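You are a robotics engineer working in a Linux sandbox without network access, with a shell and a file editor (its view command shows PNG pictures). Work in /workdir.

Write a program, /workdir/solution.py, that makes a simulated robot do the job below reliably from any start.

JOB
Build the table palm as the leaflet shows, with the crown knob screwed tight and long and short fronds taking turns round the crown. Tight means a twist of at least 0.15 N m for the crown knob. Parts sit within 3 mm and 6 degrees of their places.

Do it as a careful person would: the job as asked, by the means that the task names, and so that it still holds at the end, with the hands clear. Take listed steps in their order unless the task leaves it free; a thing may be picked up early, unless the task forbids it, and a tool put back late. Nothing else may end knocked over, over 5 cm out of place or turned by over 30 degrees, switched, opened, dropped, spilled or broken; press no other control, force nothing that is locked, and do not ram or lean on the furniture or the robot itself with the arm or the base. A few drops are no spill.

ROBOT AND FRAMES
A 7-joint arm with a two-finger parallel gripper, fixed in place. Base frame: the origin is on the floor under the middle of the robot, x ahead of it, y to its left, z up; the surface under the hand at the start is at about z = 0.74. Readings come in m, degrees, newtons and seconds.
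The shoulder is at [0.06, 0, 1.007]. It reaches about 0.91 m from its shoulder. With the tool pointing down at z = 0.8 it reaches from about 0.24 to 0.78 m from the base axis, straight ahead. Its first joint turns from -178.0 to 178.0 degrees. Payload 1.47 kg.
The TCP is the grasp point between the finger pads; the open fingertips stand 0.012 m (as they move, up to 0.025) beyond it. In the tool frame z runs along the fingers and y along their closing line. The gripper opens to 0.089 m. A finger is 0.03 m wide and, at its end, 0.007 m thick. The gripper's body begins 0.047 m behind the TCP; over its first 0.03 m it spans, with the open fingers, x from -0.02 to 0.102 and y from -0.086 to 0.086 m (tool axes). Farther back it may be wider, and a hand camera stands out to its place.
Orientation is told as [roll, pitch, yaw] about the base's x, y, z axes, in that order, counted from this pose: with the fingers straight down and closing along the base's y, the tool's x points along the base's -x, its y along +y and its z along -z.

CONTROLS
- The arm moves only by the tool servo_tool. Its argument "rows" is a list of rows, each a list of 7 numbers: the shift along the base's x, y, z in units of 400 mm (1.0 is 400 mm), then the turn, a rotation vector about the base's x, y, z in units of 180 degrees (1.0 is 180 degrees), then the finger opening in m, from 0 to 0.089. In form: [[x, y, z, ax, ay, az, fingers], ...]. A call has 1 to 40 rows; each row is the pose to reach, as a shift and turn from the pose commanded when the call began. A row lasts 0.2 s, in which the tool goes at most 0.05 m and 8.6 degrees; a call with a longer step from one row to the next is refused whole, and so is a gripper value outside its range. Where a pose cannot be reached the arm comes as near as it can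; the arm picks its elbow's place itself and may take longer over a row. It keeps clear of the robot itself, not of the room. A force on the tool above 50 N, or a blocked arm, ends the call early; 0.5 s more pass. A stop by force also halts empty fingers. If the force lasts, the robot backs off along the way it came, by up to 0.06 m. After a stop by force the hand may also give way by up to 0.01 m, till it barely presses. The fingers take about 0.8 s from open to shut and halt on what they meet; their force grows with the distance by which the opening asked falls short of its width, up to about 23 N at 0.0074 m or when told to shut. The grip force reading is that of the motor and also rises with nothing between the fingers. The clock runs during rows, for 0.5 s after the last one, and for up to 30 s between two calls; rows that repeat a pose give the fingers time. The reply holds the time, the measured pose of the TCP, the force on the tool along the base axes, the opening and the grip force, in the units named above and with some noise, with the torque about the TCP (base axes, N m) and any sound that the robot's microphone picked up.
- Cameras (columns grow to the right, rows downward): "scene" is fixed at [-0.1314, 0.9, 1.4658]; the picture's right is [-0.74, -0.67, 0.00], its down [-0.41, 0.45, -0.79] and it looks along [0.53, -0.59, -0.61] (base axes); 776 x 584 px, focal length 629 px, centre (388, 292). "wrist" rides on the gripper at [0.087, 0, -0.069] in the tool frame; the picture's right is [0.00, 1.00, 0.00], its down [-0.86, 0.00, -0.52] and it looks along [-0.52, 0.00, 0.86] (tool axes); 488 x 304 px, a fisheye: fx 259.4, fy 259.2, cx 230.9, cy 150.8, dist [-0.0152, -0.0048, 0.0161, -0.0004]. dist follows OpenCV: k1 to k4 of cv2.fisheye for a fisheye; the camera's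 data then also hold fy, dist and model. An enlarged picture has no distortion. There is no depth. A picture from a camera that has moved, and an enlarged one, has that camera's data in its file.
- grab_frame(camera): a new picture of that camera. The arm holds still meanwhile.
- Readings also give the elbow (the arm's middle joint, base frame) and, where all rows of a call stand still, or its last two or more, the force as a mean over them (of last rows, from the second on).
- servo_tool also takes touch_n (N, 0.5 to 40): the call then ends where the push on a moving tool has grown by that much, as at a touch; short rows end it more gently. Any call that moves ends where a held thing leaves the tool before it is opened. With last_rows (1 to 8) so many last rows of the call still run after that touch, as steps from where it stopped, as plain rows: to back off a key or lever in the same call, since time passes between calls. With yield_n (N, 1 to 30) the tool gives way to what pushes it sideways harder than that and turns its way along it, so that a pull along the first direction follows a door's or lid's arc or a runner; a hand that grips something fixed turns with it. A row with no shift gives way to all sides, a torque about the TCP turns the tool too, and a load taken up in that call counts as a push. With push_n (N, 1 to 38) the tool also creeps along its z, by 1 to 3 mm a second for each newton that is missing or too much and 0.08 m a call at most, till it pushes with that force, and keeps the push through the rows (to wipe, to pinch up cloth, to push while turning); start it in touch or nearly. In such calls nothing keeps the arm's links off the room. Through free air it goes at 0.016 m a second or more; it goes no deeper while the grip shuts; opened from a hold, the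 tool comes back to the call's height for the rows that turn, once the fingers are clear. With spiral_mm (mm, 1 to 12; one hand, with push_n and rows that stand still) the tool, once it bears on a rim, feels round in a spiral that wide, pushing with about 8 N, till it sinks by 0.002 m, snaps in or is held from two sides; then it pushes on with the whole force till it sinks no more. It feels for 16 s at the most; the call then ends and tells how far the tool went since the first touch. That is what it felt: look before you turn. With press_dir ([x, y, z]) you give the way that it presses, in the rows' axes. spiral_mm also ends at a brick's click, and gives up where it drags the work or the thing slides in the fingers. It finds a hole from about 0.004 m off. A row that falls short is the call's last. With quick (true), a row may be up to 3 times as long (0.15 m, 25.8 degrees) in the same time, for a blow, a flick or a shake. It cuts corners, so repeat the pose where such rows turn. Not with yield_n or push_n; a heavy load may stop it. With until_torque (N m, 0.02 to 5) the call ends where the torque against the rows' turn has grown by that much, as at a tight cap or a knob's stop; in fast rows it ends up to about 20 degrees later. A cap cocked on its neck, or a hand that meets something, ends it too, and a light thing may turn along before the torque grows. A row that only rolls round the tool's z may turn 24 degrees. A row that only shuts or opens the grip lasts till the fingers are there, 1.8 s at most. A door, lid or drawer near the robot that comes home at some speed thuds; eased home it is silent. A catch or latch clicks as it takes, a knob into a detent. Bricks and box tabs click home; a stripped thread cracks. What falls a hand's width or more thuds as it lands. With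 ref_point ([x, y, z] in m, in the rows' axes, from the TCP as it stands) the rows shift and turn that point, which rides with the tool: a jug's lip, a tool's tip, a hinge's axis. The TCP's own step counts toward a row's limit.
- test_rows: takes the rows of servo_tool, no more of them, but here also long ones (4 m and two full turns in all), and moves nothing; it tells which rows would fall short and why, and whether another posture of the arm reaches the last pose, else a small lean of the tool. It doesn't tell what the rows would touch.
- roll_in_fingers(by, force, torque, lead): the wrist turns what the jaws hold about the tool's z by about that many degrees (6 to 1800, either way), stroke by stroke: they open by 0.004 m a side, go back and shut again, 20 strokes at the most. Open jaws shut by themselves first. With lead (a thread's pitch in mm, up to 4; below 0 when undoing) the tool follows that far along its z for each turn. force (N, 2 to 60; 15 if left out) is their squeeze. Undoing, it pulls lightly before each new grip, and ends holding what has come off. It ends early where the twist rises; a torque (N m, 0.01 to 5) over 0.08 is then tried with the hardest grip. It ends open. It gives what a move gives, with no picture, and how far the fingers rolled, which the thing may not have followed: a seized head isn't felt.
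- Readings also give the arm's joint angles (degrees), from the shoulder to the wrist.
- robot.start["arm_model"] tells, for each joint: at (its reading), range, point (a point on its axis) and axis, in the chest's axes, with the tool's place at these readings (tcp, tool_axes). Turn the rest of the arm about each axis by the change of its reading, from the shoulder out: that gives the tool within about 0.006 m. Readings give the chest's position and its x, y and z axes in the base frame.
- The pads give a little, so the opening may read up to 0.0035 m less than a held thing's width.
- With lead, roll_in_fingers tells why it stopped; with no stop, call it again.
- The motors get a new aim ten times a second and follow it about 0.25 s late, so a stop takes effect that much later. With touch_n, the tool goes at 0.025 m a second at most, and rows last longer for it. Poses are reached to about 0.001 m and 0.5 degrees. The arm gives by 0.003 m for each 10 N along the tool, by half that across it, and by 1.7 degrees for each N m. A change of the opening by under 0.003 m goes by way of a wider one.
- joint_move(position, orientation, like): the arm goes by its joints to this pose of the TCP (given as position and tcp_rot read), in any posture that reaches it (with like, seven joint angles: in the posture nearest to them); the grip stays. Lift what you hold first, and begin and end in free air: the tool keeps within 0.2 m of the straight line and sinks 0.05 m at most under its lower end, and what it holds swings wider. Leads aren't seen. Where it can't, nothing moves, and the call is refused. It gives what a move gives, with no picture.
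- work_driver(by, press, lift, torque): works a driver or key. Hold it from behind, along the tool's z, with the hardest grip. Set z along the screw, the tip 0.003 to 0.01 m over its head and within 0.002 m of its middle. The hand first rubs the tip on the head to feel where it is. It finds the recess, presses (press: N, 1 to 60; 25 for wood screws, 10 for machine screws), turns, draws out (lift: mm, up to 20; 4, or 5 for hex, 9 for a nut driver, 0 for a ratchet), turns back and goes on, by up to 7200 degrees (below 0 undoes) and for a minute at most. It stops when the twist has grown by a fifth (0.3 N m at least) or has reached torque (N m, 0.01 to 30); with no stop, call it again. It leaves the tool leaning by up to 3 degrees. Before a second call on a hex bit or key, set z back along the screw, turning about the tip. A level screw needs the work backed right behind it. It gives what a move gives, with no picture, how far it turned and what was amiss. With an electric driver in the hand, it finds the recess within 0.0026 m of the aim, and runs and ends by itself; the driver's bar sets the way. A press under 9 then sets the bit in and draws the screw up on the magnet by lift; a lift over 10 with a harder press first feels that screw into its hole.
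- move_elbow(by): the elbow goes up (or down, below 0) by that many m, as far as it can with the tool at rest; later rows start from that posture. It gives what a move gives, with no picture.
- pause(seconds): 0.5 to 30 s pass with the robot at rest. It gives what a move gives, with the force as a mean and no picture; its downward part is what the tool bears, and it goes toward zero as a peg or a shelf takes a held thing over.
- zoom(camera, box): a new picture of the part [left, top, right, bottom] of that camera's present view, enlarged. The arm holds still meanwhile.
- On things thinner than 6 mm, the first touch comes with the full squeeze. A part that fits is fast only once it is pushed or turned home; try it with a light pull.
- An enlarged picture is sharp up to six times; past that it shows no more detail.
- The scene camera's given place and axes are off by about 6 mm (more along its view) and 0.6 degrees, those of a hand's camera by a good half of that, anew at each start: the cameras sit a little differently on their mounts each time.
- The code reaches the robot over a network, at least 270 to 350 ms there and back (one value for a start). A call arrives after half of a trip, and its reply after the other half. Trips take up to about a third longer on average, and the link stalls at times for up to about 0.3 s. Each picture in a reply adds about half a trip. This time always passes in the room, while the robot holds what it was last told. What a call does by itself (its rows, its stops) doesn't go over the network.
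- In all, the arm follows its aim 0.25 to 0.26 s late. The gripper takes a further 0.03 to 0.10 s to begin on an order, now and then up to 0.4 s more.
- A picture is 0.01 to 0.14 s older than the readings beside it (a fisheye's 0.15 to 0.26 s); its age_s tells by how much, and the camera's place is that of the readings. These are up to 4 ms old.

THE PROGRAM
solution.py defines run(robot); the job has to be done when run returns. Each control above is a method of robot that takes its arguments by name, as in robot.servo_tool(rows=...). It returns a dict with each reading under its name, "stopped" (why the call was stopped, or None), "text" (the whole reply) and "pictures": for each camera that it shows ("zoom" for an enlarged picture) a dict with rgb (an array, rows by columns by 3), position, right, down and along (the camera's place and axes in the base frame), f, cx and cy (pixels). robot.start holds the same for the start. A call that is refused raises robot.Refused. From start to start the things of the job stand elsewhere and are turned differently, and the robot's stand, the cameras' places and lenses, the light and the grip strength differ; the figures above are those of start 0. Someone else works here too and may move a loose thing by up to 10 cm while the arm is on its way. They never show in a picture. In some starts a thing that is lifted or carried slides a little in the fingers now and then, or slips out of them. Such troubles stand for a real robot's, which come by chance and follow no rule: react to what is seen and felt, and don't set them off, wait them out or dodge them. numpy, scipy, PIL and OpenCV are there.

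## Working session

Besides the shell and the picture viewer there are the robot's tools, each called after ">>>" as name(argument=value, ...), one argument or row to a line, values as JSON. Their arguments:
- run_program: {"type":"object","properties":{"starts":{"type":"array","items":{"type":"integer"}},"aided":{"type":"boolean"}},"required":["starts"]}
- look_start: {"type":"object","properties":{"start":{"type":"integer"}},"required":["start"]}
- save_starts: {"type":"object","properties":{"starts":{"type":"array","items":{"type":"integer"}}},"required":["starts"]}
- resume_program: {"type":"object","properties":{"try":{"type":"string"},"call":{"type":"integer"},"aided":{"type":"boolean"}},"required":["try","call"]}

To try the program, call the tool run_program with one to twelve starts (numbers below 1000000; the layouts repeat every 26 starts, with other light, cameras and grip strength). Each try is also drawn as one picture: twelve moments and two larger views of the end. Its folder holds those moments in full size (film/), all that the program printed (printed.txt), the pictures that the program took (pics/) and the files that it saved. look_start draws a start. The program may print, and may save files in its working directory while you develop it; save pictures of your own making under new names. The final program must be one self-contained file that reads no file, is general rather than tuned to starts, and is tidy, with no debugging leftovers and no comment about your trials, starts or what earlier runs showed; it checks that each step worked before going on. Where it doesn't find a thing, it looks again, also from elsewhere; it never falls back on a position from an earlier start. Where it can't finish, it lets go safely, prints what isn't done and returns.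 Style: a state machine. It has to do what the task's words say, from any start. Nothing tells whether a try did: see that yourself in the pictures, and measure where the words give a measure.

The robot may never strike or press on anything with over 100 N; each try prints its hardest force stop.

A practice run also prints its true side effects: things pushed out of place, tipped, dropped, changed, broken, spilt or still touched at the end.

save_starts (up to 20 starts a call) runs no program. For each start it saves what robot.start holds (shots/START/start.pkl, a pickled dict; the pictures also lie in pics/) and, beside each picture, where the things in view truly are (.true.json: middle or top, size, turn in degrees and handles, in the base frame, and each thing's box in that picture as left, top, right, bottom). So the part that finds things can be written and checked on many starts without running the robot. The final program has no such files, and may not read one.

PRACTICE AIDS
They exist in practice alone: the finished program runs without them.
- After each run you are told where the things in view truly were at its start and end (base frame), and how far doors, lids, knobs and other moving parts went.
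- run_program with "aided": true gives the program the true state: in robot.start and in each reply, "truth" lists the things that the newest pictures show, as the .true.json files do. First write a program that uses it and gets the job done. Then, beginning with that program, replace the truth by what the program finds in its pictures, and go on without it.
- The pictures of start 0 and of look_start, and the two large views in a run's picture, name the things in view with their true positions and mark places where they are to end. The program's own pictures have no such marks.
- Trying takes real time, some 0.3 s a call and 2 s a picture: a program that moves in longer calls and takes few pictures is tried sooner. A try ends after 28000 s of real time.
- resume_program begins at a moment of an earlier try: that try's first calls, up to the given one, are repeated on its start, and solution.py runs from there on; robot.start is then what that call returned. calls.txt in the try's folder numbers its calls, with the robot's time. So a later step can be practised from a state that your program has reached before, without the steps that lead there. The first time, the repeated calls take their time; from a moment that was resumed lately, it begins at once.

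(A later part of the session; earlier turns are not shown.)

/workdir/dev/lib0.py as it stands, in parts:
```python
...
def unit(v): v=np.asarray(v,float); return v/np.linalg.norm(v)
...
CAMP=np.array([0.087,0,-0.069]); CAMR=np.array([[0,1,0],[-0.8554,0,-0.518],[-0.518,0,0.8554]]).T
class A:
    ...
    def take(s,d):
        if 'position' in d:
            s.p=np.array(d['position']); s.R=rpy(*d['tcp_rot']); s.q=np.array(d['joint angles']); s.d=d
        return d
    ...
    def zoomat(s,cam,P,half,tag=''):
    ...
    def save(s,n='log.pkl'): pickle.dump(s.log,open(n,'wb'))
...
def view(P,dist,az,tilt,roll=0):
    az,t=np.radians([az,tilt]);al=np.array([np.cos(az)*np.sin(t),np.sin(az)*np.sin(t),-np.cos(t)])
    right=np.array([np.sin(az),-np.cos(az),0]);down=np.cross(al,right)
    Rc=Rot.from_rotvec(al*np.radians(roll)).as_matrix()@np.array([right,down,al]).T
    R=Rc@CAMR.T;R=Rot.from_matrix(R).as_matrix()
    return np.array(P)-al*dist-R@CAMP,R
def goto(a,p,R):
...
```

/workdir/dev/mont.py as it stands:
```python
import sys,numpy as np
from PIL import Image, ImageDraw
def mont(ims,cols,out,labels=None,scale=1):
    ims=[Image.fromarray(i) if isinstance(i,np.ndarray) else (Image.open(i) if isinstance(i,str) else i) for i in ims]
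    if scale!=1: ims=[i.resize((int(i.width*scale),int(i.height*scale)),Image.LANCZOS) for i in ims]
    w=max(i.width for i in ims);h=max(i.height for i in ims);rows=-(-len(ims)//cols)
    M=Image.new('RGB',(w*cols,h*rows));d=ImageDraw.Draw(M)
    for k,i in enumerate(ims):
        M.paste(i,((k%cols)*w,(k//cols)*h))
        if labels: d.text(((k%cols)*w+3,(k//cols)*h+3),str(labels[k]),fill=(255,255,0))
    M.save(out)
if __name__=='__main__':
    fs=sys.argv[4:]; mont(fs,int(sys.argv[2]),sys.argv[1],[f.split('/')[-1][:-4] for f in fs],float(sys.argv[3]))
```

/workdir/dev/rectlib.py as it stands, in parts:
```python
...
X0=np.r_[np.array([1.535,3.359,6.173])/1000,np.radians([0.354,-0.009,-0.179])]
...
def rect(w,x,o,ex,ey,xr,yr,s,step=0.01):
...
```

>>> run_program(
  starts=[1],
  aided=true,
)

```text
start 1: the program ran to its end; ended at 73 s after 51 calls; force stops 0; side effects: none; picture: runs/007_start1/film.png
truly, at the start (base frame, m): weighted palm pot middle [0.639, 0.137, 0.851], turned -112.0 degrees; trunk foot middle [0.569, 0.37, 0.761], turned 113.0 degrees; trunk section middle [0.633, 0.459, 0.753], turned 127.0 degrees; trunk section middle [0.494, 0.596, 0.753], turned 72.0 degrees; trunk section middle [0.345, 0.44, 0.753], turned 54.0 degrees; trunk section middle [0.575, 0.583, 0.753], turned -106.0 degrees; coconut ring middle [0.351, 0.534, 0.748], turned -97.0 degrees; slotted crown middle [0.446, 0.504, 0.759], turned 6.0 degrees; long frond middle [0.418, 0.169, 0.757], turned 165.0 degrees; short frond middle [0.557, -0.098, 0.794], turned 1.0 degrees; long frond middle [0.43, -0.165, 0.775], turned 1.0 degrees; short frond middle [0.417, -0.1, 0.794], turned 1.0 degrees; long frond middle [0.568, -0.279, 0.757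], turned -13.0 degrees; short frond middle [0.556, -0.033, 0.794], turned 1.0 degrees; long frond middle [0.431, -0.23, 0.775], turned 1.0 degrees; short frond middle [0.558, -0.163, 0.794], turned 1.0 degrees
truly, at the end (base frame, m): weighted palm pot middle [0.639, 0.137, 0.851], turned -112.0 degrees; trunk foot middle [0.569, 0.37, 0.761], turned 113.0 degrees; trunk section middle [0.633, 0.459, 0.753], turned 127.0 degrees; trunk section middle [0.494, 0.596, 0.753], turned 72.0 degrees; trunk section middle [0.345, 0.44, 0.753], turned 54.0 degrees; trunk section middle [0.575, 0.583, 0.753], turned -106.0 degrees; coconut ring middle [0.351, 0.534, 0.748], turned -97.0 degrees; slotted crown middle [0.446, 0.504, 0.759], turned 6.0 degrees; long frond middle [0.418, 0.169, 0.757], turned 165.0 degrees; short frond middle [0.557, -0.098, 0.794], turned 1.0 degrees; long frond middle [0.43, -0.165, 0.775], turned 1.0 degrees; short frond middle [0.417, -0.1, 0.794], turned 1.0 degrees; long frond middle [0.568, -0.279, 0.757], turned -13.0 degrees; short frond middle [0.556, -0.033, 0.794], turned 1.0 degrees; long frond middle [0.431, -0.23, 0.775], turned 1.0 degrees; short frond middle [0.558, -0.163, 0.794], turned 1.0 degrees
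```

```bash
cd /workdir; cut -c1-110 runs/007*/out.txt
```

```text
   pause 0.5 t 1.2 err [ 0.1 -0.2  0.1] [0. 0. 0.]
mv [  50. -100.    0.] [0. 0. 0.] 3 0 t 2.7 err [-0.9  0.3 -0.2] [0.  0.1 0. ] [  41.9  -25.5   -9.1  134.5   
   pause 0.5 t 4.0 err [-0.9  0.3 -0.2] [0. 0. 0.]
   pause 0.5 t 5.3 err [-0.9  0.3 -0.3] [0. 0. 0.]
   pause 2 t 8.1 err [-0.9  0.3 -0.3] [0. 0. 0.]
mv [0. 0. 0.] [0. 0. 0.] 1 0 t 9.2 err [-0.9  0.3 -0.3] [0. 0. 0.] [  41.9  -25.5   -9.1  134.5   -4.2   70.8 
mv [0. 0. 0.] [0. 0. 0.] 1 0 t 10.2 err [-0.9  0.3 -0.3] [0. 0. 0.] [  41.9  -25.5   -9.1  134.5   -4.2   70.8
mv [0.5 0.  0. ] [0. 0. 0.] 1 0 t 11.2 err [-0.5  0.8 -0.7] [0. 0. 0.] [  41.9  -25.3   -9.1  134.4   -4.1   7
mv [0.5 0.  0. ] [0. 0. 0.] 1 0 t 12.2 err [-0.8  0.  -0.7] [0. 0. 0.] [  41.8  -25.3   -9.2  134.4   -4.2   7
mv [0.5 0.  0. ] [0. 0. 0.] 1 0 t 13.2 err [-0.4  0.4 -0.5] [0. 0. 0.] [  41.9  -25.1   -9.2  134.2   -4.2   7
mv [0.5 0.  0. ] [0. 0. 0.] 1 0 t 14.2 err [0.6 0.  0.6] [0. 0. 0.] [  41.8  -25.    -9.3  133.9   -4.2   70.8
   pause 1 t 16.0 err [0.5 0.  0.3] [0. 0. 0.]
mv [0.  0.5 0. ] [0. 0. 0.] 1 2 t 17.4 err [ 0.5 -0.5  0.3] [0. 0. 0.] [  41.8  -24.9   -9.3  133.9   -4.2   7
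mv [0.  0.5 0. ] [0. 0. 0.] 1 2 t 18.8 err [-0.2  0.1  0.4] [0. 0. 0.] [  41.9  -24.9   -9.2  133.9   -4.1   7
mv [0.  0.5 0. ] [0. 0. 0.] 1 2 t 20.2 err [-0.2 -0.4  0.4] [0. 0. 0.] [  41.9  -24.9   -9.2  133.9   -4.1   7
mv [0.  0.5 0. ] [0. 0. 0.] 1 2 t 21.7 err [0.4 0.3 0.4] [0. 0. 0.] [  41.9  -24.7   -9.2  133.8   -4.1   70.8
   pause 1 t 23.5 err [0.3 0.3 0.3] [0. 0. 0.]
mv [ 0.  -0.2  0. ] [0. 0. 0.] 1 0 t 24.5 err [0.4 0.5 0.3] [0. 0. 0.] [  41.9  -24.7   -9.2  133.8   -4.1   7
mv [ 0.  -0.2  0. ] [0. 0. 0.] 1 0 t 25.5 err [0.3 0.7 0.3] [0. 0. 0.] [  41.9  -24.7   -9.2  133.8   -4.1   7
mv [ 0.  -0.2  0. ] [0. 0. 0.] 1 0 t 26.5 err [0.9 0.  0.4] [0. 0. 0.] [  41.9  -24.7   -9.3  133.8   -4.1   7
mv [ 0.  -0.2  0. ] [0. 0. 0.] 1 0 t 27.5 err [0.9 0.2 0.4] [0. 0. 0.] [  41.9  -24.7   -9.2  133.8   -4.1   7
mv [2. 0. 0.] [0. 0. 0.] 1 0 t 28.5 err [ 0.3 -0.2 -0.4] [0. 0. 0.] [  41.8  -24.5   -9.4  133.7   -4.1   70.5
   pause 0.5 t 29.8 err [ 0.2 -0.2 -0.4] [0. 0. 0.]
mv [2. 0. 0.] [0. 0. 0.] 1 0 t 30.9 err [ 0.5  0.2 -0.7] [0. 0. 0.] [  41.8  -24.1   -9.5  133.4   -4.1   70.5
   pause 0.5 t 32.2 err [ 0.3  0.2 -0.7] [0. 0. 0.]
mv [2. 0. 0.] [0. 0. 0.] 1 0 t 33.2 err [ 0.4 -0.3 -0.2] [-0.1  0.   0. ] [  41.8  -23.8   -9.7  133.1   -4.2 
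   pause 0.5 t 34.5 err [ 0.3 -0.3  0. ] [0. 0. 0.]
mv [ 0.  0. -5.] [0. 0. 0.] 2 2 t 36.1 err [-0.6 -0.6  0.6] [0. 0. 0.] [  41.7  -23.9   -9.7  133.9   -4.2   6
mv [ 0.  0. -5.] [0. 0. 0.] 2 2 t 37.7 err [ 0.4  0.2 -0.6] [0. 0. 0.] [  41.8  -23.5   -9.7  134.6   -4.2   6
mv [ 0.  0. -5.] [0. 0. 0.] 2 2 t 39.4 err [0.5 0.2 0.2] [0. 0. 0.] [  41.7  -23.3   -9.8  135.1   -4.2   68. 
mv [ 0.  0. -5.] [0. 0. 0.] 2 2 t 41.0 err [-0.1 -0.2  0.1] [0. 0. 0.] [  41.7  -23.2   -9.8  135.9   -4.2   6
mv [ 0.  0. -5.] [0. 0. 0.] 2 2 t 42.6 err [ 0.7 -1.   0.2] [0. 0. 0.] [  41.7  -23.   -10.   136.5   -4.3   6
mv [ 0.  0. 10.] [0. 0. 0.] 5 0 t 44.4 err [ 0.7 -1.   0.4] [0. 0. 0.] [  41.7  -23.5   -9.9  135.2   -4.2   6
   pause 0.5 t 45.7 err [ 0.5 -1.  -0. ] [0. 0. 0.]
mv [ 0.  0. 10.] [0. 0. 0.] 5 0 t 47.5 err [ 0.5 -0.7  0.6] [0. 0. 0.] [  41.7  -23.8   -9.7  133.8   -4.2   6
   pause 0.5 t 48.8 err [ 0.4 -0.5  0.5] [0. 0. 0.]
mv [ 0.  0. 10.] [0. 0. 0.] 5 0 t 50.6 err [0.3 0.8 1.3] [0.  0.  0.1] [  41.8  -23.9   -9.5  132.2   -4.1   7
   pause 0.5 t 51.9 err [0.2 0.7 1.1] [0. 0. 0.]
mv [  0.   0. -10.] [0. 0. 0.] 5 0 t 53.7 err [-0.7  0.4  0.4] [-0.1  0.   0. ] [  41.8  -23.8   -9.5  133.9  
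   pause 0.5 t 55.0 err [-0.6  0.4  0.6] [0. 0. 0.]
mv [  0.   0. -10.] [0. 0. 0.] 5 0 t 56.9 err [-0.5  0.3  0.9] [0. 0. 0.] [  41.7  -23.5   -9.6  135.1   -4.2 
   pause 0.5 t 58.2 err [-0.6  0.3  1. ] [0. 0. 0.]
mv [  0.   0. -10.] [0. 0. 0.] 5 0 t 60.0 err [ 0.  -0.7 -0.6] [0. 0. 0.] [  41.6  -23.1   -9.9  136.7   -4.2 
   pause 0.5 t 61.3 err [-0.1 -0.7 -0.4] [0. 0. 0.]
mv [0. 0. 0.] [0.3 0.  0. ] 1 1 t 62.5 err [-0.6  0.5 -0.4] [-0.3  0.   0. ] [  41.7  -23.1   -9.8  136.7   -4
mv [0. 0. 0.] [0.3 0.  0. ] 1 1 t 63.7 err [-0.3  0.2 -0.3] [-0.2  0.3  0. ] [  41.7  -23.1  -10.1  136.7   -3
mv [0. 0. 0.] [0.3 0.  0. ] 1 1 t 64.9 err [ 0.3  0.5 -0.1] [-0.3 -0.2 -0. ] [  41.7  -23.4  -10.1  137.    -3
mv [  0. 100.   0.] [0. 0. 0.] 3 3 t 66.9 err [1.5 0.4 1.1] [ 0.   0.1 -0. ] [  46.2  -11.    -3.9  126.     0
mv [   0. -100.    0.] [0. 0. 0.] 3 3 t 69.0 err [-0.3 -1.9  0.7] [ 0.   0.1 -0. ] [  41.   -23.6   -9.9  137.
mv [  0. 100.   0.] [0. 0. 0.] 3 3 t 71.0 err [-0.4 -0.4  0.8] [ 0.   0.1 -0. ] [  45.7  -11.4   -3.4  126.4  
mv [   0. -100.    0.] [0. 0. 0.] 3 3 t 73.0 err [-0.6 -0.8  1.4] [ 0.   0.1 -0. ] [  40.7  -23.6   -9.4  136.
```

```bash
cd /workdir; python3 - <<'E'
import sys;sys.path.insert(0,'dev')
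from rectlib import *
L=pickle.load(open('runs/006_start0/log.pkl','rb'))
ims=[]
for k in (25,26):
    im=rect(L[k]['pic'],X0,[0.566,0.174,0.950],[1,0,0],[0,1,0],(-0.032,0.032),(-0.032,0.032),0.0001,0)
    g=cv2.GaussianBlur(im[:,:,1].astype(np.float32),(0,0),1.5)
    m=((g<0.62*np.percentile(g,75))).astype(np.uint8)
    m=cv2.morphologyEx(m,cv2.MORPH_OPEN,np.ones((7,7)))
    cs,_=cv2.findContours(m,cv2.RETR_LIST,cv2.CHAIN_APPROX_NONE)
    for c in cs:
        if 3500<cv2.contourArea(c)<6500:
            (x,y),(w,h),an=cv2.minAreaRect(c);X=np.array([x-320,320-y])/10
            print(k,X.round(2),round(np.hypot(*X),2),round(np.degrees(np.arctan2(X[1],X[0])),1),round(w/10,2),round(h/10,2))
    ims.append(rect(L[k]['pic'],X0,[0.566,0.174,0.950],[1,0,0],[0,1,0],(-0.032,0.032),(-0.032,0.032),0.0001,0.005))
L=pickle.load(open('runs/004_start0/log.pkl','rb'))
ims+=[cv2.resize(L[k]['pic']['rgb'][130:350,40:400],None,fx=1.77,fy=1.77,interpolation=cv2.INTER_CUBIC) for k in (8,14)]
mont(ims,2,'/tmp/a.png')
E
```

```text
25 [ 23.6 -28.7] 37.16 -50.6 16.6 6.4
25 [  1.44 -19.85] 19.9 -85.8 8.76 5.85
26 [ 22.8  -28.05] 36.15 -50.9 7.7 18.2
26 [  1.39 -19.73] 19.78 -86.0 8.63 5.6
26 [-13.27 -14.39] 19.58 -132.7 5.62 8.61
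26 [-19.85  -0.26] 19.85 -179.2 5.65 8.6
26 [-14.51  14.37] 20.42 135.3 8.58 5.59
26 [-0.38 20.91] 20.91 91.0 8.66 5.59
```

View /tmp/a.png

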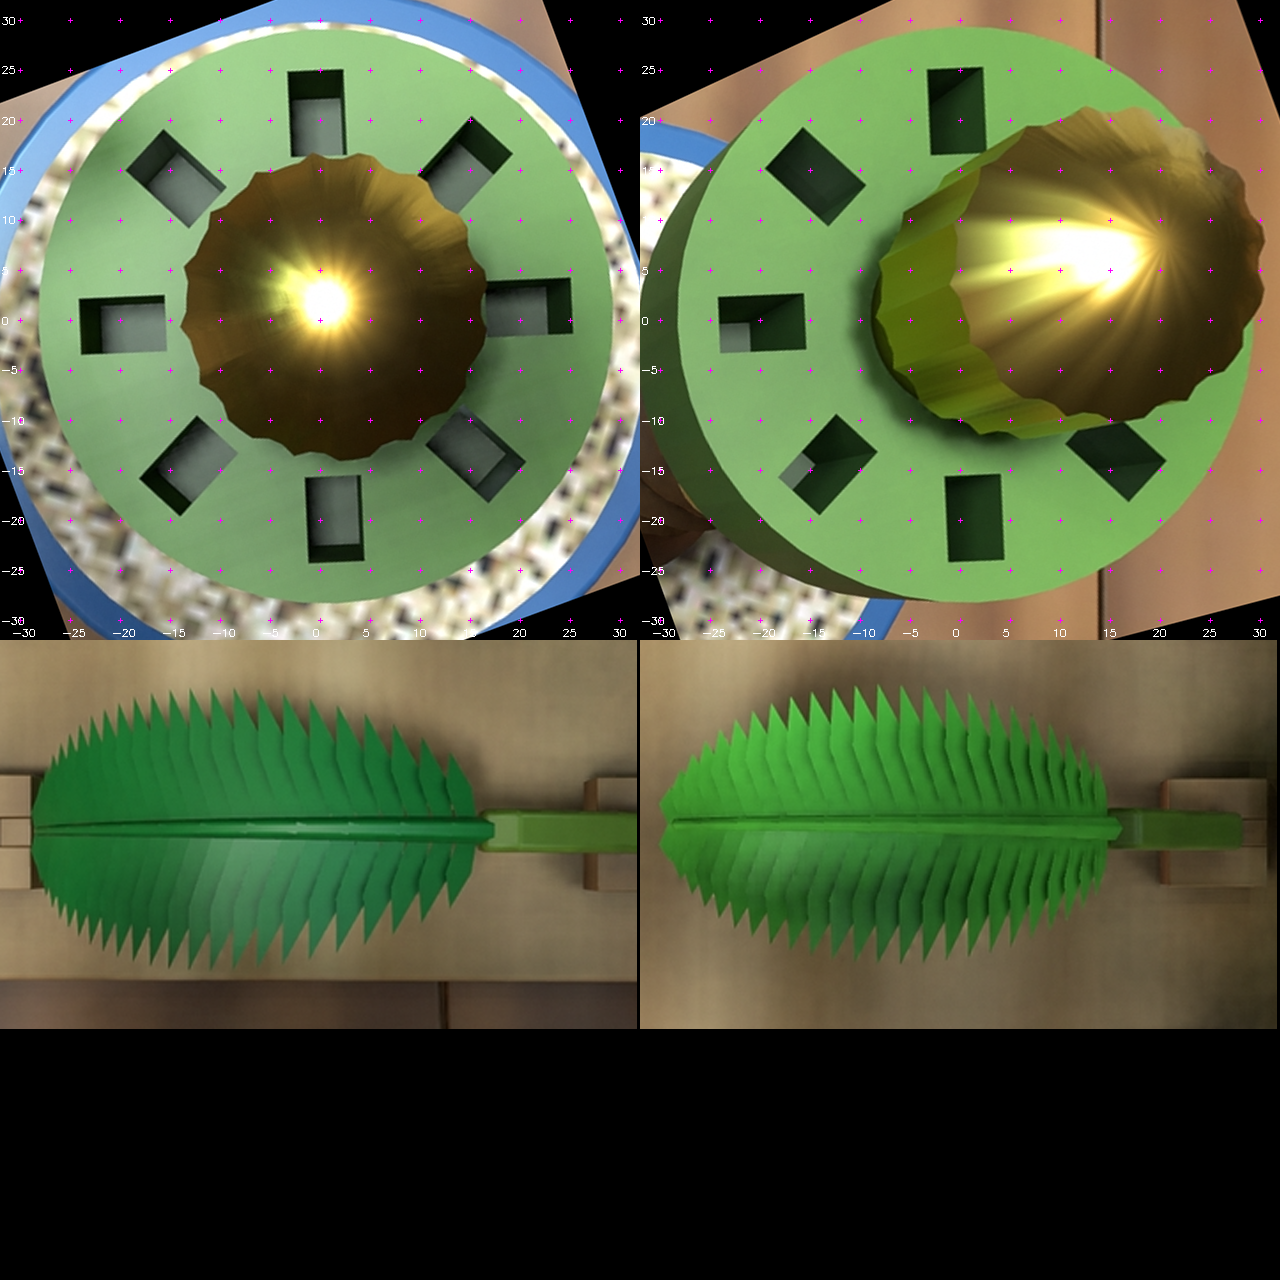

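```bash
cd /workdir; cat >> dev/lib0.py <<'E'
class B(A):
    def __init__(s,robot):
        A.__init__(s,robot);s.cp=s.p.copy();s.cR=s.R.copy()
    def go(s,p,R=None,g=None,step=0.045,hold=0,**k):
        R=s.cR if R is None else R;p=np.array(p,float)
        if g is not None: s.g=g
        while True:
            dp=p-s.cp; rv=Rot.from_matrix(R@s.cR.T).as_rotvec(degrees=True)
            n=int(max(1,np.ceil(np.linalg.norm(dp)/step),np.ceil(np.linalg.norm(rv)/8.4)));m=min(n,40)
            rows=[list(dp*(i+1)/n/0.4)+list(rv*(i+1)/n/180)+[s.g] for i in range(m)]
            rows+= [rows[-1]]*hold
            d=s.take(s.r.servo_tool(rows=rows[:40],**k))
            s.cp=s.cp+dp*m/n;s.cR=Rot.from_rotvec(rv*m/n,degrees=True).as_matrix()@s.cR
            if d['stopped'] or 'push_n' in k or 'yield_n' in k or np.linalg.norm(s.p-s.cp)>0.01:
                s.cp=s.p.copy();s.cR=s.R.copy()
            elif np.linalg.norm(d['wrist_force'])<2.5 and np.linalg.norm(dp)>0:
                s.cp=s.cp+0.3*(s.p-s.cp);s.cR=Rot.from_rotvec(0.3*Rot.from_matrix(s.R@s.cR.T).as_rotvec()).as_matrix()@s.cR
            if n<=40 or d['stopped']: return d
    def jm(s,p,R,like=None):
        d=A.jm(s,p,R,like);s.cp=np.array(p,float);s.cR=R;return d
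def short(d):
    return ' '.join(f"{k}={d[k]}" for k in ('time','position','tcp_rot','mean force' if 'mean force' in d else 'wrist_force','moment','opening','heard') if k in d)+(' STOP:'+d['stopped'][:150] if d['stopped'] else '')
E
cat dev/lib0.py > solution.py; cat >> solution.py <<'E'
def run(robot):
    if 'position' not in robot.start: robot.start.update(robot.pause(seconds=0.5))
    robot.start['pictures']={'wrist':robot.grab_frame(camera='wrist')['pictures']['wrist'],'scene':robot.grab_frame(camera='scene')['pictures']['scene']}
    a=B(robot);F=open('out.txt','w')
    def P(*x): print(*x,file=F,flush=True)
    Rz=lambda d:Rot.from_euler('z',d,degrees=True).as_matrix()
    Ry=lambda d:Rot.from_euler('y',d,degrees=True).as_matrix()
    G=np.diag([1.,-1,-1])
    ex=Rz(-2)[:,0];ey=Rz(-2)[:,1]
    h0=np.array([0.344,0.025,0.764])-0.061*ex-0.0005*ey+[-0.00014,0.00084,0]
    h1=np.array([0.466,-0.11,0.764])-0.048*ex-0.0007*ey+[-0.00014,0.00084,0]
    ctr=np.array([0.5665,0.1746,0.950])+[-0.00014,0.00084,0]
    for nm,h,ang in (('long',h0,2.5),('long',h0-0.13*ey,92.5),('short',h1,47.5),('short',h0-0.065*ey,-42.5)):
        gp=np.array([0.018 if nm=='long' else 0.010,0,0.030])
        Rf=Rz(-2)@Ry(3);pf=h+0.0005*ex
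        p=pf+Rf@gp;R=Rf@G
        a.g=0.022;goto(a,p+[0,0,0.08],R);a.go(p+[0,0,0.03],R);a.go(p,R,step=0.01,hold=1)
        d=a.go(a.cp,g=0,hold=2);P(nm,short(d))
        gt=a.R.T@(pf-a.p);gR=a.R.T@Rf;P('inhand',gt*1000)
        d=a.go(a.cp+[0,0,0.025],step=0.006,hold=2);P(short(d))
        a.go([a.cp[0],a.cp[1],1.08],hold=1)
        a.zoomat('wrist',a.p+a.R@[0.055,0,0],0.065,nm)
        Rs=Rz(ang);ps=ctr+Rs[:,0]*0.02035
        R=Rs@gR.T;p=ps-R@gt
        goto(a,p+[0,0,0.09],R);a.go(p+[0,0,0.03],R);
        for dz in (0.021,0.019):
            d=a.go(p+[0,0,dz],R,hold=2);P(dz,np.round((a.p-p)*1000,1),short(d))
        for dz in (0.016,0.013,0.008,0.003,0.0,-0.002):
            d=a.go(p+[0,0,dz],R,step=0.002,hold=2,touch_n=10);P(dz,np.round((a.p-p)*1000,1),short(d))
            if d['stopped']: break
        a.zoomat('scene',ctr,0.05,'in')
        d=a.go(a.cp,g=0.018,hold=2);P(short(d))
        a.go(a.cp+[0,0,0.09],step=0.02)
        a.zoomat('scene',ctr,0.13,'after')
    a.save()
E
```

```text
(no output)
```

>>> resume_program(
  try="006_start0",
  call=155,
  aided=true,
)

```text
refused: call: 1 to 154 in that try
```

```bash
cd /workdir; cut -c1-200 runs/008*/out.txt | sed -e 's/position=\[[^]]*\] //; s/time=[0-9.]* //'; python3 - <<'E'
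import sys;sys.path.insert(0,'dev')
from rectlib import *
import glob
L=pickle.load(open(glob.glob('runs/008*/log.pkl')[0],'rb'))
K=range(len(L))
mont([cv2.resize(L[i]['pic']['rgb'],None,fx=380/L[i]['pic']['rgb'].shape[0],fy=380/L[i]['pic']['rgb'].shape[0],interpolation=cv2.INTER_AREA) for i in K],3,'/tmp/a.png',[str(i)+L[i]['tag'] for i in K])
E
```

```text
cut: 'runs/008*/out.txt': No such file or directory
Traceback (most recent call last):
  File "<stdin>", line 4, in <module>
IndexError: list index out of range
```

View /tmp/a.png

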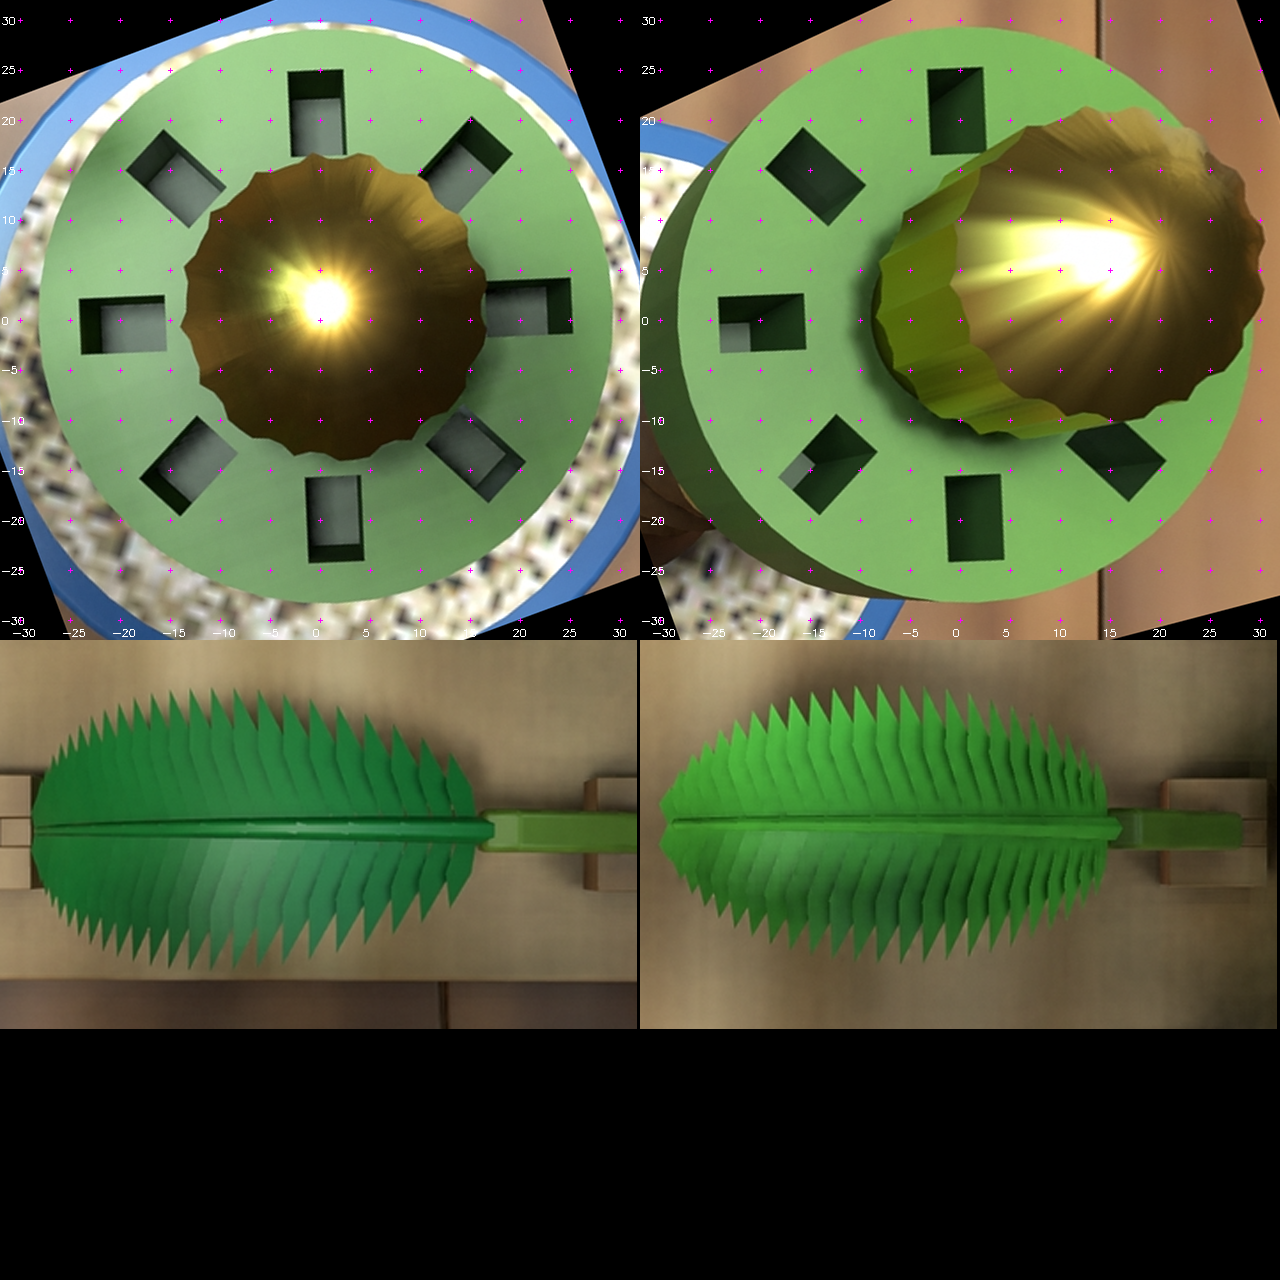

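>>> resume_program(
  try="006_start0",
  call=154,
  aided=true,
)

```text
start 0: the program ran to its end; ended at 397 s after 89 calls; force stops 0; side effects: none; picture: runs/008_start0/film.png
truly, at the start (base frame, m): weighted palm pot middle [0.567, 0.175, 0.851], turned 162.0 degrees; trunk foot middle [0.361, 0.423, 0.761], turned 94.0 degrees; trunk section middle [0.446, 0.347, 0.761], turned -179.0 degrees; trunk section middle [0.557, 0.385, 0.753], turned 161.0 degrees; trunk section middle [0.318, 0.33, 0.761], turned -145.0 degrees; trunk section middle [0.243, 0.602, 0.753], turned -34.0 degrees; coconut ring middle [0.382, 0.206, 0.748], turned -93.0 degrees; slotted crown middle [0.275, 0.434, 0.757], turned 73.0 degrees; long frond middle [0.344, 0.025, 0.775], turned -2.0 degrees; short frond middle [0.292, 0.142, 0.75], turned -153.0 degrees; long frond middle [0.339, -0.105, 0.775], turned -2.0 degrees; short frond middle [0.329, -0.039, 0.794], turned -2.0 degrees; long frond middle [0.503, -0.313, 0.768], turned 157.0 degrees; short frond middle [0.412, -0.31, 0.752], turned -167.0 degrees; long frond middle [0.336, -0.17, 0.775], turned -2.0 degrees; short frond middle [0.466, -0.11, 0.794], turned -2.0 degrees
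truly, at the end (base frame, m): weighted palm pot middle [0.567, 0.175, 0.851], turned 162.0 degrees; trunk foot middle [0.567, 0.175, 0.791], turned 87.0 degrees; trunk section middle [0.566, 0.175, 0.817], turned 165.0 degrees; trunk section middle [0.566, 0.175, 0.844], turned 165.0 degrees; trunk section middle [0.566, 0.175, 0.871], turned -159.0 degrees; trunk section middle [0.567, 0.175, 0.898], turned -46.0 degrees; coconut ring middle [0.382, 0.206, 0.748], turned -93.0 degrees; slotted crown middle [0.567, 0.175, 0.924], turned 93.0 degrees; long frond middle [0.714, 0.208, 0.768], turned 168.0 degrees; short frond middle [0.292, 0.142, 0.75], turned -153.0 degrees; long frond middle [0.535, 0.347, 0.757], turned -86.0 degrees; short frond middle [0.624, 0.126, 0.965], turned -42.0 degrees; long frond middle [0.503, -0.313, 0.768], turned 157.0 degrees; short frond middle [0.412, -0.31, 0.752], turned -167.0 degrees; long frond middle [0.338, -0.17, 0.775], turned -2.0 degrees; short frond middle [0.62, 0.231, 0.964], turned 49.0 degrees
```

```bash
cd /workdir; cut -c1-200 runs/008*/out.txt | sed -e 's/position=\[[^]]*\] //; s/time=[0-9.]* //; s/tcp_rot=\[[^]]*\] //'; python3 - <<'E'
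import sys;sys.path.insert(0,'dev')
from rectlib import *
import glob
L=pickle.load(open(glob.glob('runs/008*/log.pkl')[0],'rb'))
K=range(len(L))
mont([cv2.resize(L[i]['pic']['rgb'],None,fx=340/L[i]['pic']['rgb'].shape[0],fy=340/L[i]['pic']['rgb'].shape[0],interpolation=cv2.INTER_AREA) for i in K],3,'/tmp/a.png',[str(i)+L[i]['tag'] for i in K])
E
```

```text
long mean force=[-0.12, -0.12, -0.03] moment=[0.02, 0.01, 0.01] opening=0.0081
inhand [-17.27339411   0.52631295  30.91262944]
mean force=[0.05, -0.47, 0.28] moment=[0.02, 0.02, -0.01] opening=0.0081
0.021 [-0.7  0.8 21.7] mean force=[-0.13, -0.09, -0.1] moment=[0.03, -0.01, 0.03] opening=0.0081
0.019 [-0.7  0.5 19.3] mean force=[0.32, 0.37, -0.07] moment=[0.02, 0.01, -0.01] opening=0.0081
0.016 [ 0.2 -0.3 15.9] mean force=[0.04, 0.42, -0.16] moment=[0.04, 0.01, -0.01] opening=0.0081
0.013 [-0.5 -0.9 13.2] mean force=[0.05, 0.01, -0.07] moment=[-0.02, 0.02, 0.02] opening=0.0081
0.008 [ 0.5 -0.1  7.8] mean force=[-0.09, -0.02, -0.28] moment=[0.02, 0.03, 0.0] opening=0.0081
0.003 [-0.9  0.3  2. ] mean force=[-0.22, -0.03, 0.07] moment=[0.01, 0.03, 0.02] opening=0.0081
0.0 [-0.5  0.2 -0.3] mean force=[0.25, 0.12, 0.09] moment=[-0.02, 0.0, 0.0] opening=0.0081
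-0.002 [ 0.1  0.1 -1.9] mean force=[0.6, -0.07, 1.04] moment=[-0.02, 0.0, 0.02] opening=0.0081
mean force=[0.26, 0.06, 0.2] moment=[0.03, 0.0, 0.01] opening=0.0177 heard=thud
long mean force=[-0.01, -0.7, 0.14] moment=[-0.03, -0.01, -0.03] opening=0.0079
inhand [-18.58032951   1.03202864  30.11747501]
mean force=[0.17, 0.13, -0.07] moment=[0.0, 0.02, 0.02] opening=0.0079
0.021 [-0.3 -0.3 21.4] mean force=[0.12, 0.22, 0.28] moment=[-0.03, 0.02, -0.01] opening=0.0079
0.019 [ 0.5  0.3 19. ] mean force=[-0.05, 0.04, -0.2] moment=[0.0, 0.01, 0.02] opening=0.0079
0.016 [-0.3  0.8 16.5] mean force=[0.43, -0.13, -0.06] moment=[-0.03, 0.0, 0.01] opening=0.0079
0.013 [-0.8  0.4 14.5] mean force=[0.03, 0.1, -0.29] moment=[-0.01, 0.0, 0.0] opening=0.0079
0.008 [-0.6  0.9  7.9] mean force=[0.11, -0.03, -0.31] moment=[-0.03, 0.01, -0.02] opening=0.0079
0.003 [-0.1  0.2  3.5] mean force=[-0.15, -0.63, -0.29] moment=[-0.03, 0.03, -0.02] opening=0.0079
0.0 [ 0.8 -0.6  1. ] mean force=[-0.18, 0.06, 0.24] moment=[-0.01, -0.02, 0.01] opening=0.0079
-0.002 [ 0.5 -0.5 -2.2] mean force=[0.26, 0.45, -0.35] moment=[0.02, 0.01, -0.02] opening=0.0079
mean force=[-0.33, 0.05, 0.05] moment=[-0.01, 0.01, 0.0] opening=0.0179 heard=thud
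short mean force=[-1.9, 0.09, 0.34] moment=[0.05, 0.1, 0.01] opening=0.008
inhand [-10.34167593   0.78461026  29.34396619]
mean force=[-0.21, -0.07, -0.11] moment=[0.01, 0.02, 0.01] opening=0.008
0.021 [ 0.6 -1.6 21.8] mean force=[0.22, 0.06, -0.63] moment=[0.03, 0.01, 0.02] opening=0.008
0.019 [ 0.2 -0.5 19.2] mean force=[0.03, 0.17, -0.36] moment=[0.0, -0.03, 0.0] opening=0.008
0.016 [ 0.5  0.9 15.6] mean force=[0.15, -0.04, -0.19] moment=[0.01, -0.01, 0.01] opening=0.008
0.013 [ 1.   0.2 13.5] mean force=[-0.05, 0.26, -0.13] moment=[0.0, -0.01, -0.01] opening=0.008
0.008 [0.4 0.8 6.9] mean force=[0.2, -0.03, -0.31] moment=[0.01, -0.02, 0.02] opening=0.008
0.003 [ 0.9 -0.2  3.2] mean force=[0.14, -0.07, -0.07] moment=[0.0, -0.01, -0.04] opening=0.008
0.0 [ 1.  -0.1 -0.6] mean force=[0.01, -0.31, -0.1] moment=[0.01, -0.01, -0.03] opening=0.008
-0.002 [ 1.1 -0.2 -1.5] mean force=[0.11, 0.53, 0.5] moment=[-0.02, 0.01, 0.02] opening=0.008
mean force=[-0.1, -0.05, 0.3] moment=[-0.01, -0.01, 0.01] opening=0.0179
short mean force=[-0.13, -0.05, 0.2] moment=[-0.02, 0.0, -0.05] opening=0.0079
inhand [-9.35368796  0.1353951  28.61014948]
mean force=[-0.27, -0.34, -0.27] moment=[-0.04, 0.03, -0.02] opening=0.0079
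0.021 [-0.1 -0.6 21.3] mean force=[0.23, -0.11, 0.02] moment=[0.03, -0.03, 0.0] opening=0.0079
0.019 [-0.9 -0.  20.2] mean force=[-0.04, -0.15, -0.02] moment=[0.01, -0.01, -0.01] opening=0.0079
0.016 [-0.4  0.6 16.3] mean force=[-0.29, 0.04, -0.08] moment=[0.0, 0.01, 0.02] opening=0.0079
0.013 [ 1.   0.6 13. ] mean force=[0.03, 0.44, 0.06] moment=[-0.01, 0.0, 0.0] opening=0.0079
0.008 [0.8 0.6 8.6] mean force=[-0.02, -0.16, 0.29] moment=[0.0, -0.01, 0.02] opening=0.0079
0.003 [-0.1 -0.   3.3] mean force=[-0.23, -0.23, 0.29] moment=[-0.02, -0.01, 0.0] opening=0.0079
0.0 [-0.   0.2  1. ] mean force=[-0.12, 0.14, -0.16] moment=[-0.01, 0.0, 0.03] opening=0.0079
-0.002 [-0.1  0.5 -1.9] mean force=[0.1, 0.1, 0.04] moment=[-0.02, 0.0, -0.01] opening=0.0079
mean force=[0.0, -0.05, 0.22] moment=[0.02, 0.0, -0.02] opening=0.018
```

```bash
cd /workdir; ls -la --time-style=full-iso runs/008_start0 runs/006_start0 runs/005_start0 runs/007_start1| cut -c30-; head -5 runs/008_start0/calls.txt; grep -n -v servo_tool runs/006_start0/calls.txt | tr '\n' ';' | cut -c1-1200; echo; grep -v servo_tool runs/008_start0/calls.txt | tr '\n' ';' | cut -c1-1400
```

```text
4096 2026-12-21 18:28:15.869908115 +0000 .
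4096 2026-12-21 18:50:06.965953301 +0000 ..
1988 1970-01-01 00:00:00.000000000 +0000 calls.txt
4096 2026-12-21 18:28:15.825908113 +0000 film
2173 1970-01-01 00:00:00.000000000 +0000 film.png
9696 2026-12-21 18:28:00.673907591 +0000 log.pkl
4096 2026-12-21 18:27:33.829183613 +0000 pics
 938 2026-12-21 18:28:00.673907591 +0000 printed.txt
7050 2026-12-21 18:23:57.219899723 +0000 solution.py



4096 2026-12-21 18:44:23.857941476 +0000 .
4096 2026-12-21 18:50:06.965953301 +0000 ..
3216 1970-01-01 00:00:00.000000000 +0000 calls.txt
4096 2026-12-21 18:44:23.797941474 +0000 film
4363 1970-01-01 00:00:00.000000000 +0000 film.png
0351 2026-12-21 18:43:56.457940531 +0000 log.pkl
9775 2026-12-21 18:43:32.973939722 +0000 out.txt
4096 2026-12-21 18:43:54.977887566 +0000 pics
  45 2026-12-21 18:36:44.283284844 +0000 printed.txt
7792 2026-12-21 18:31:58.671177797 +0000 solution.py



096 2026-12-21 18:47:16.849947438 +0000 .
096 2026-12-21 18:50:06.965953301 +0000 ..
981 1970-01-01 00:00:00.000000000 +0000 calls.txt
096 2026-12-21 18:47:16.817947437 +0000 film
507 1970-01-01 00:00:00.000000000 +0000 film.png
214 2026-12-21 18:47:05.721947054 +0000 out.txt
096 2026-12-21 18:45:59.250913674 +0000 pics
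  0 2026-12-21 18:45:58.959866913 +0000 printed.txt
554 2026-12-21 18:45:57.650798694 +0000 solution.py



4096 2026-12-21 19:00:31.245974816 +0000 .
4096 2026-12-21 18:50:06.965953301 +0000 ..
5188 1970-01-01 00:00:00.000000000 +0000 calls.txt
4096 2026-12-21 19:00:31.221974815 +0000 film
0680 1970-01-01 00:00:00.000000000 +0000 film.png
0565 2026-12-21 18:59:59.457973721 +0000 log.pkl
7313 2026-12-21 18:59:53.669973521 +0000 out.txt
4096 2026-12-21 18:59:59.400716718 +0000 pics
   0 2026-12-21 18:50:08.301587170 +0000 printed.txt
8590 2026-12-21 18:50:06.974249902 +0000 solution.py
1 0.9 s servo_tool
2 5.2 s joint_move
3 7.3 s servo_tool
4 8.5 s servo_tool
5 9.7 s servo_tool
2:2 5.2 s joint_move;9:9 14.4 s zoom;15:15 24.9 s zoom;25:25 41.7 s zoom;31:31 50.1 s zoom;41:41 67.2 s zoom;47:47 75.6 s zoom;57:57 93.5 s zoom;63:63 102.0 s zoom;73:73 119.3 s zoom;79:79 129.2 s zoom;89:89 146.3 s zoom;95:95 154.7 s zoom;99:99 160.2 s zoom;100:100 163.2 s joint_move;105:105 169.3 s zoom;108:108 172.8 s zoom;114:114 182.2 s zoom;118:118 188.6 s zoom;125:125 199.2 s zoom;128:128 202.9 s zoom;130:130 204.4 s zoom;136:136 212.8 s zoom;138:138 274.3 s roll_in_fingers;139:139 274.6 s zoom;140:140 335.0 s roll_in_fingers;141:141 335.4 s zoom;142:142 371.4 s roll_in_fingers;143:143 371.7 s zoom;145:145 373.4 s zoom;147:147 376.1 s zoom;149:149 378.4 s zoom;151:151 384.3 s joint_move;153:153 386.0 s zoom;

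2 5.2 s joint_move;9 14.1 s zoom;15 22.8 s zoom;25 39.2 s zoom;31 47.2 s zoom;41 63.7 s zoom;47 71.9 s zoom;57 89.0 s zoom;63 97.3 s zoom;73 114.1 s zoom;79 123.8 s zoom;89 140.3 s zoom;95 148.6 s zoom;99 155.5 s zoom;100 159.2 s joint_move;105 165.2 s zoom;108 168.6 s zoom;114 179.2 s zoom;118 185.8 s zoom;125 196.9 s zoom;128 201.0 s zoom;130 202.5 s zoom;136 211.5 s zoom;138 233.2 s roll_in_fingers;139 233.4 s zoom;140 235.9 s roll_in_fingers;141 236.0 s zoom;142 238.5 s roll_in_fingers;143 238.6 s zoom;145 240.3 s zoom;147 243.1 s zoom;149 245.3 s zoom;151 249.8 s joint_move;153 251.5 s zoom;155 253.4 s grab_frame;156 253.9 s grab_frame;157 257.2 s joint_move;164 268.6 s zoom;175 285.9 s zoom;178 289.9 s zoom;179 292.4 s joint_move;186 304.0 s zoom;197 322.6 s zoom;200 326.5 s zoom;207 339.6 s zoom;218 356.9 s zoom;221 360.8 s zoom;222 363.4 s joint_move;229 374.8 s zoom;240 392.6 s zoom;243 396.5 s zoom;
```

View /workdir/runs/008_start0/film.png

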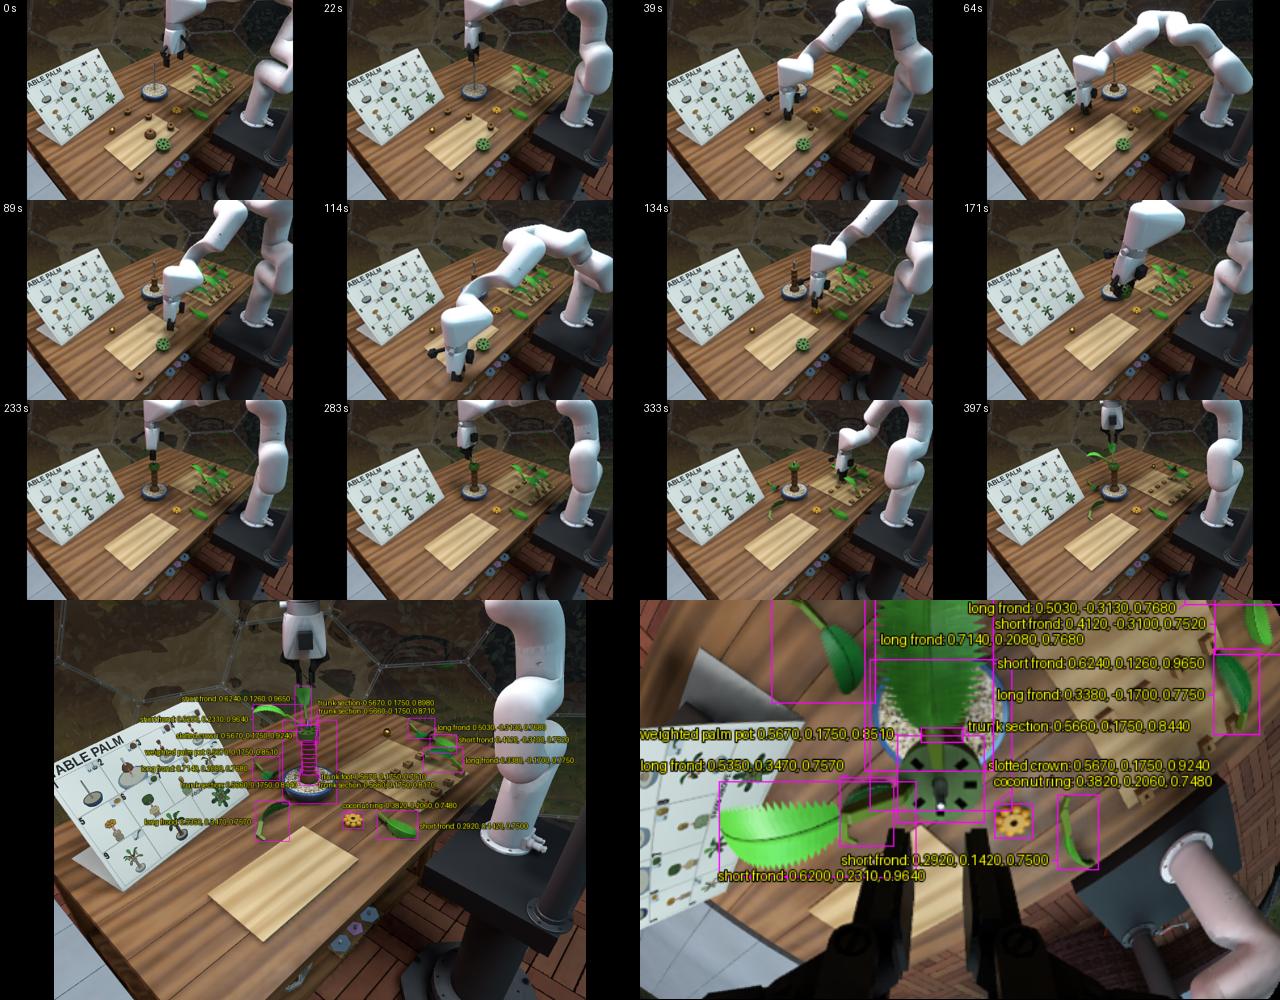

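```bash
cd /workdir; cat dev/lib0.py > solution.py; cat >> solution.py <<'E'
def run(robot):
    a=B(robot);T=robot.start['truth'];T=T['things'] if isinstance(T,dict) else T
    t0=time.time()
    pot=np.array(T[0]['centre']);pot[2]=0.778
    def rel(P): return np.degrees(np.arctan2(P[1],P[0]-0.06))
    def shot(P,dist,az,tilt,half,tag,roll=180):
        # camera stands on the az side of P
        for dr in (0,):
            p,R=view(P,dist,az+180,tilt,0)
            zc=np.array([-np.cos(np.radians(az))*np.sin(np.radians(tilt)),-np.sin(np.radians(az))*np.sin(np.radians(tilt)),-np.cos(np.radians(tilt))])
            out=np.array([np.cos(np.radians(rel(P)+roll-180)),np.sin(np.radians(rel(P)+roll-180)),0])
            down=unit(out-zc*(out@zc));Rc=np.array([np.cross(down,zc)*1,down,zc]).T
            Rc=np.array([np.cross(-down,zc),-down,zc]).T
            R=Rot.from_matrix(Rc@CAMR.T).as_matrix();p=np.array(P)-zc*dist-R@CAMP
            if p[2]<0.88 and tag!='x': 
                pass
            if goto(a,p,R): a.zoomat('wrist',P,half,tag);return True
        return False
    for r,az,tilt in ((0.28,45,20),(0.5,62,10),(0.68,56,-12),(0.66,26,-12),(0.5,20,10),(0.5,-12,10),(0.62,-36,-8),(0.45,-50,10),(0.28,-25,20)):
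        P=np.array([0.06+r*np.cos(np.radians(az)),r*np.sin(np.radians(az)),0.75])
        shot(P,0.4/np.cos(np.radians(tilt)),az,tilt,0.4/np.cos(np.radians(tilt))*0.56,'survey')
    for P in ([0.42,-0.25,0.75],[0.45,0.12,0.75],[0.42,0.52,0.75]): a.zoomat('scene',P,0.3,'scene')
    az=rel(pot)
    for da,tilt,roll in ((0,15,180),(90,20,250),(-90,20,110),(180,18,180),(0,-3,180)):
        shot(pot,0.33,az+da,tilt,0.095,'pot',roll)
    pts=[]
    for t in T[1:]:
        if 'frond' in t['name'] and t['tilt']>4:
            P=np.array(t['centre']);P[2]=0.762
            for da,tilt in ((0,5),(90,28),(-90,28)): shot(P,0.26,rel(P)+da,tilt,0.095,t['name'])
    a.go([a.p[0],a.p[1],1.05])
    for t in T[1:8]:
        if t['name']=='trunk section' and t is not T[3] and t['tilt']<2: continue
        P=np.array(t['centre']);far=np.hypot(P[0]-0.06,P[1])>0.62
        shot(P,0.27,rel(P)+(180 if far else 0),15 if far else 24,0.06,t['name'])
    a.go([a.p[0],a.p[1],1.05])
    pickle.dump(dict(log=a.log,truth=T,start=robot.start),open('log.pkl','wb'))
    print(len(a.log),t0,time.time()-t0)
E
```

```text
(no output)
```

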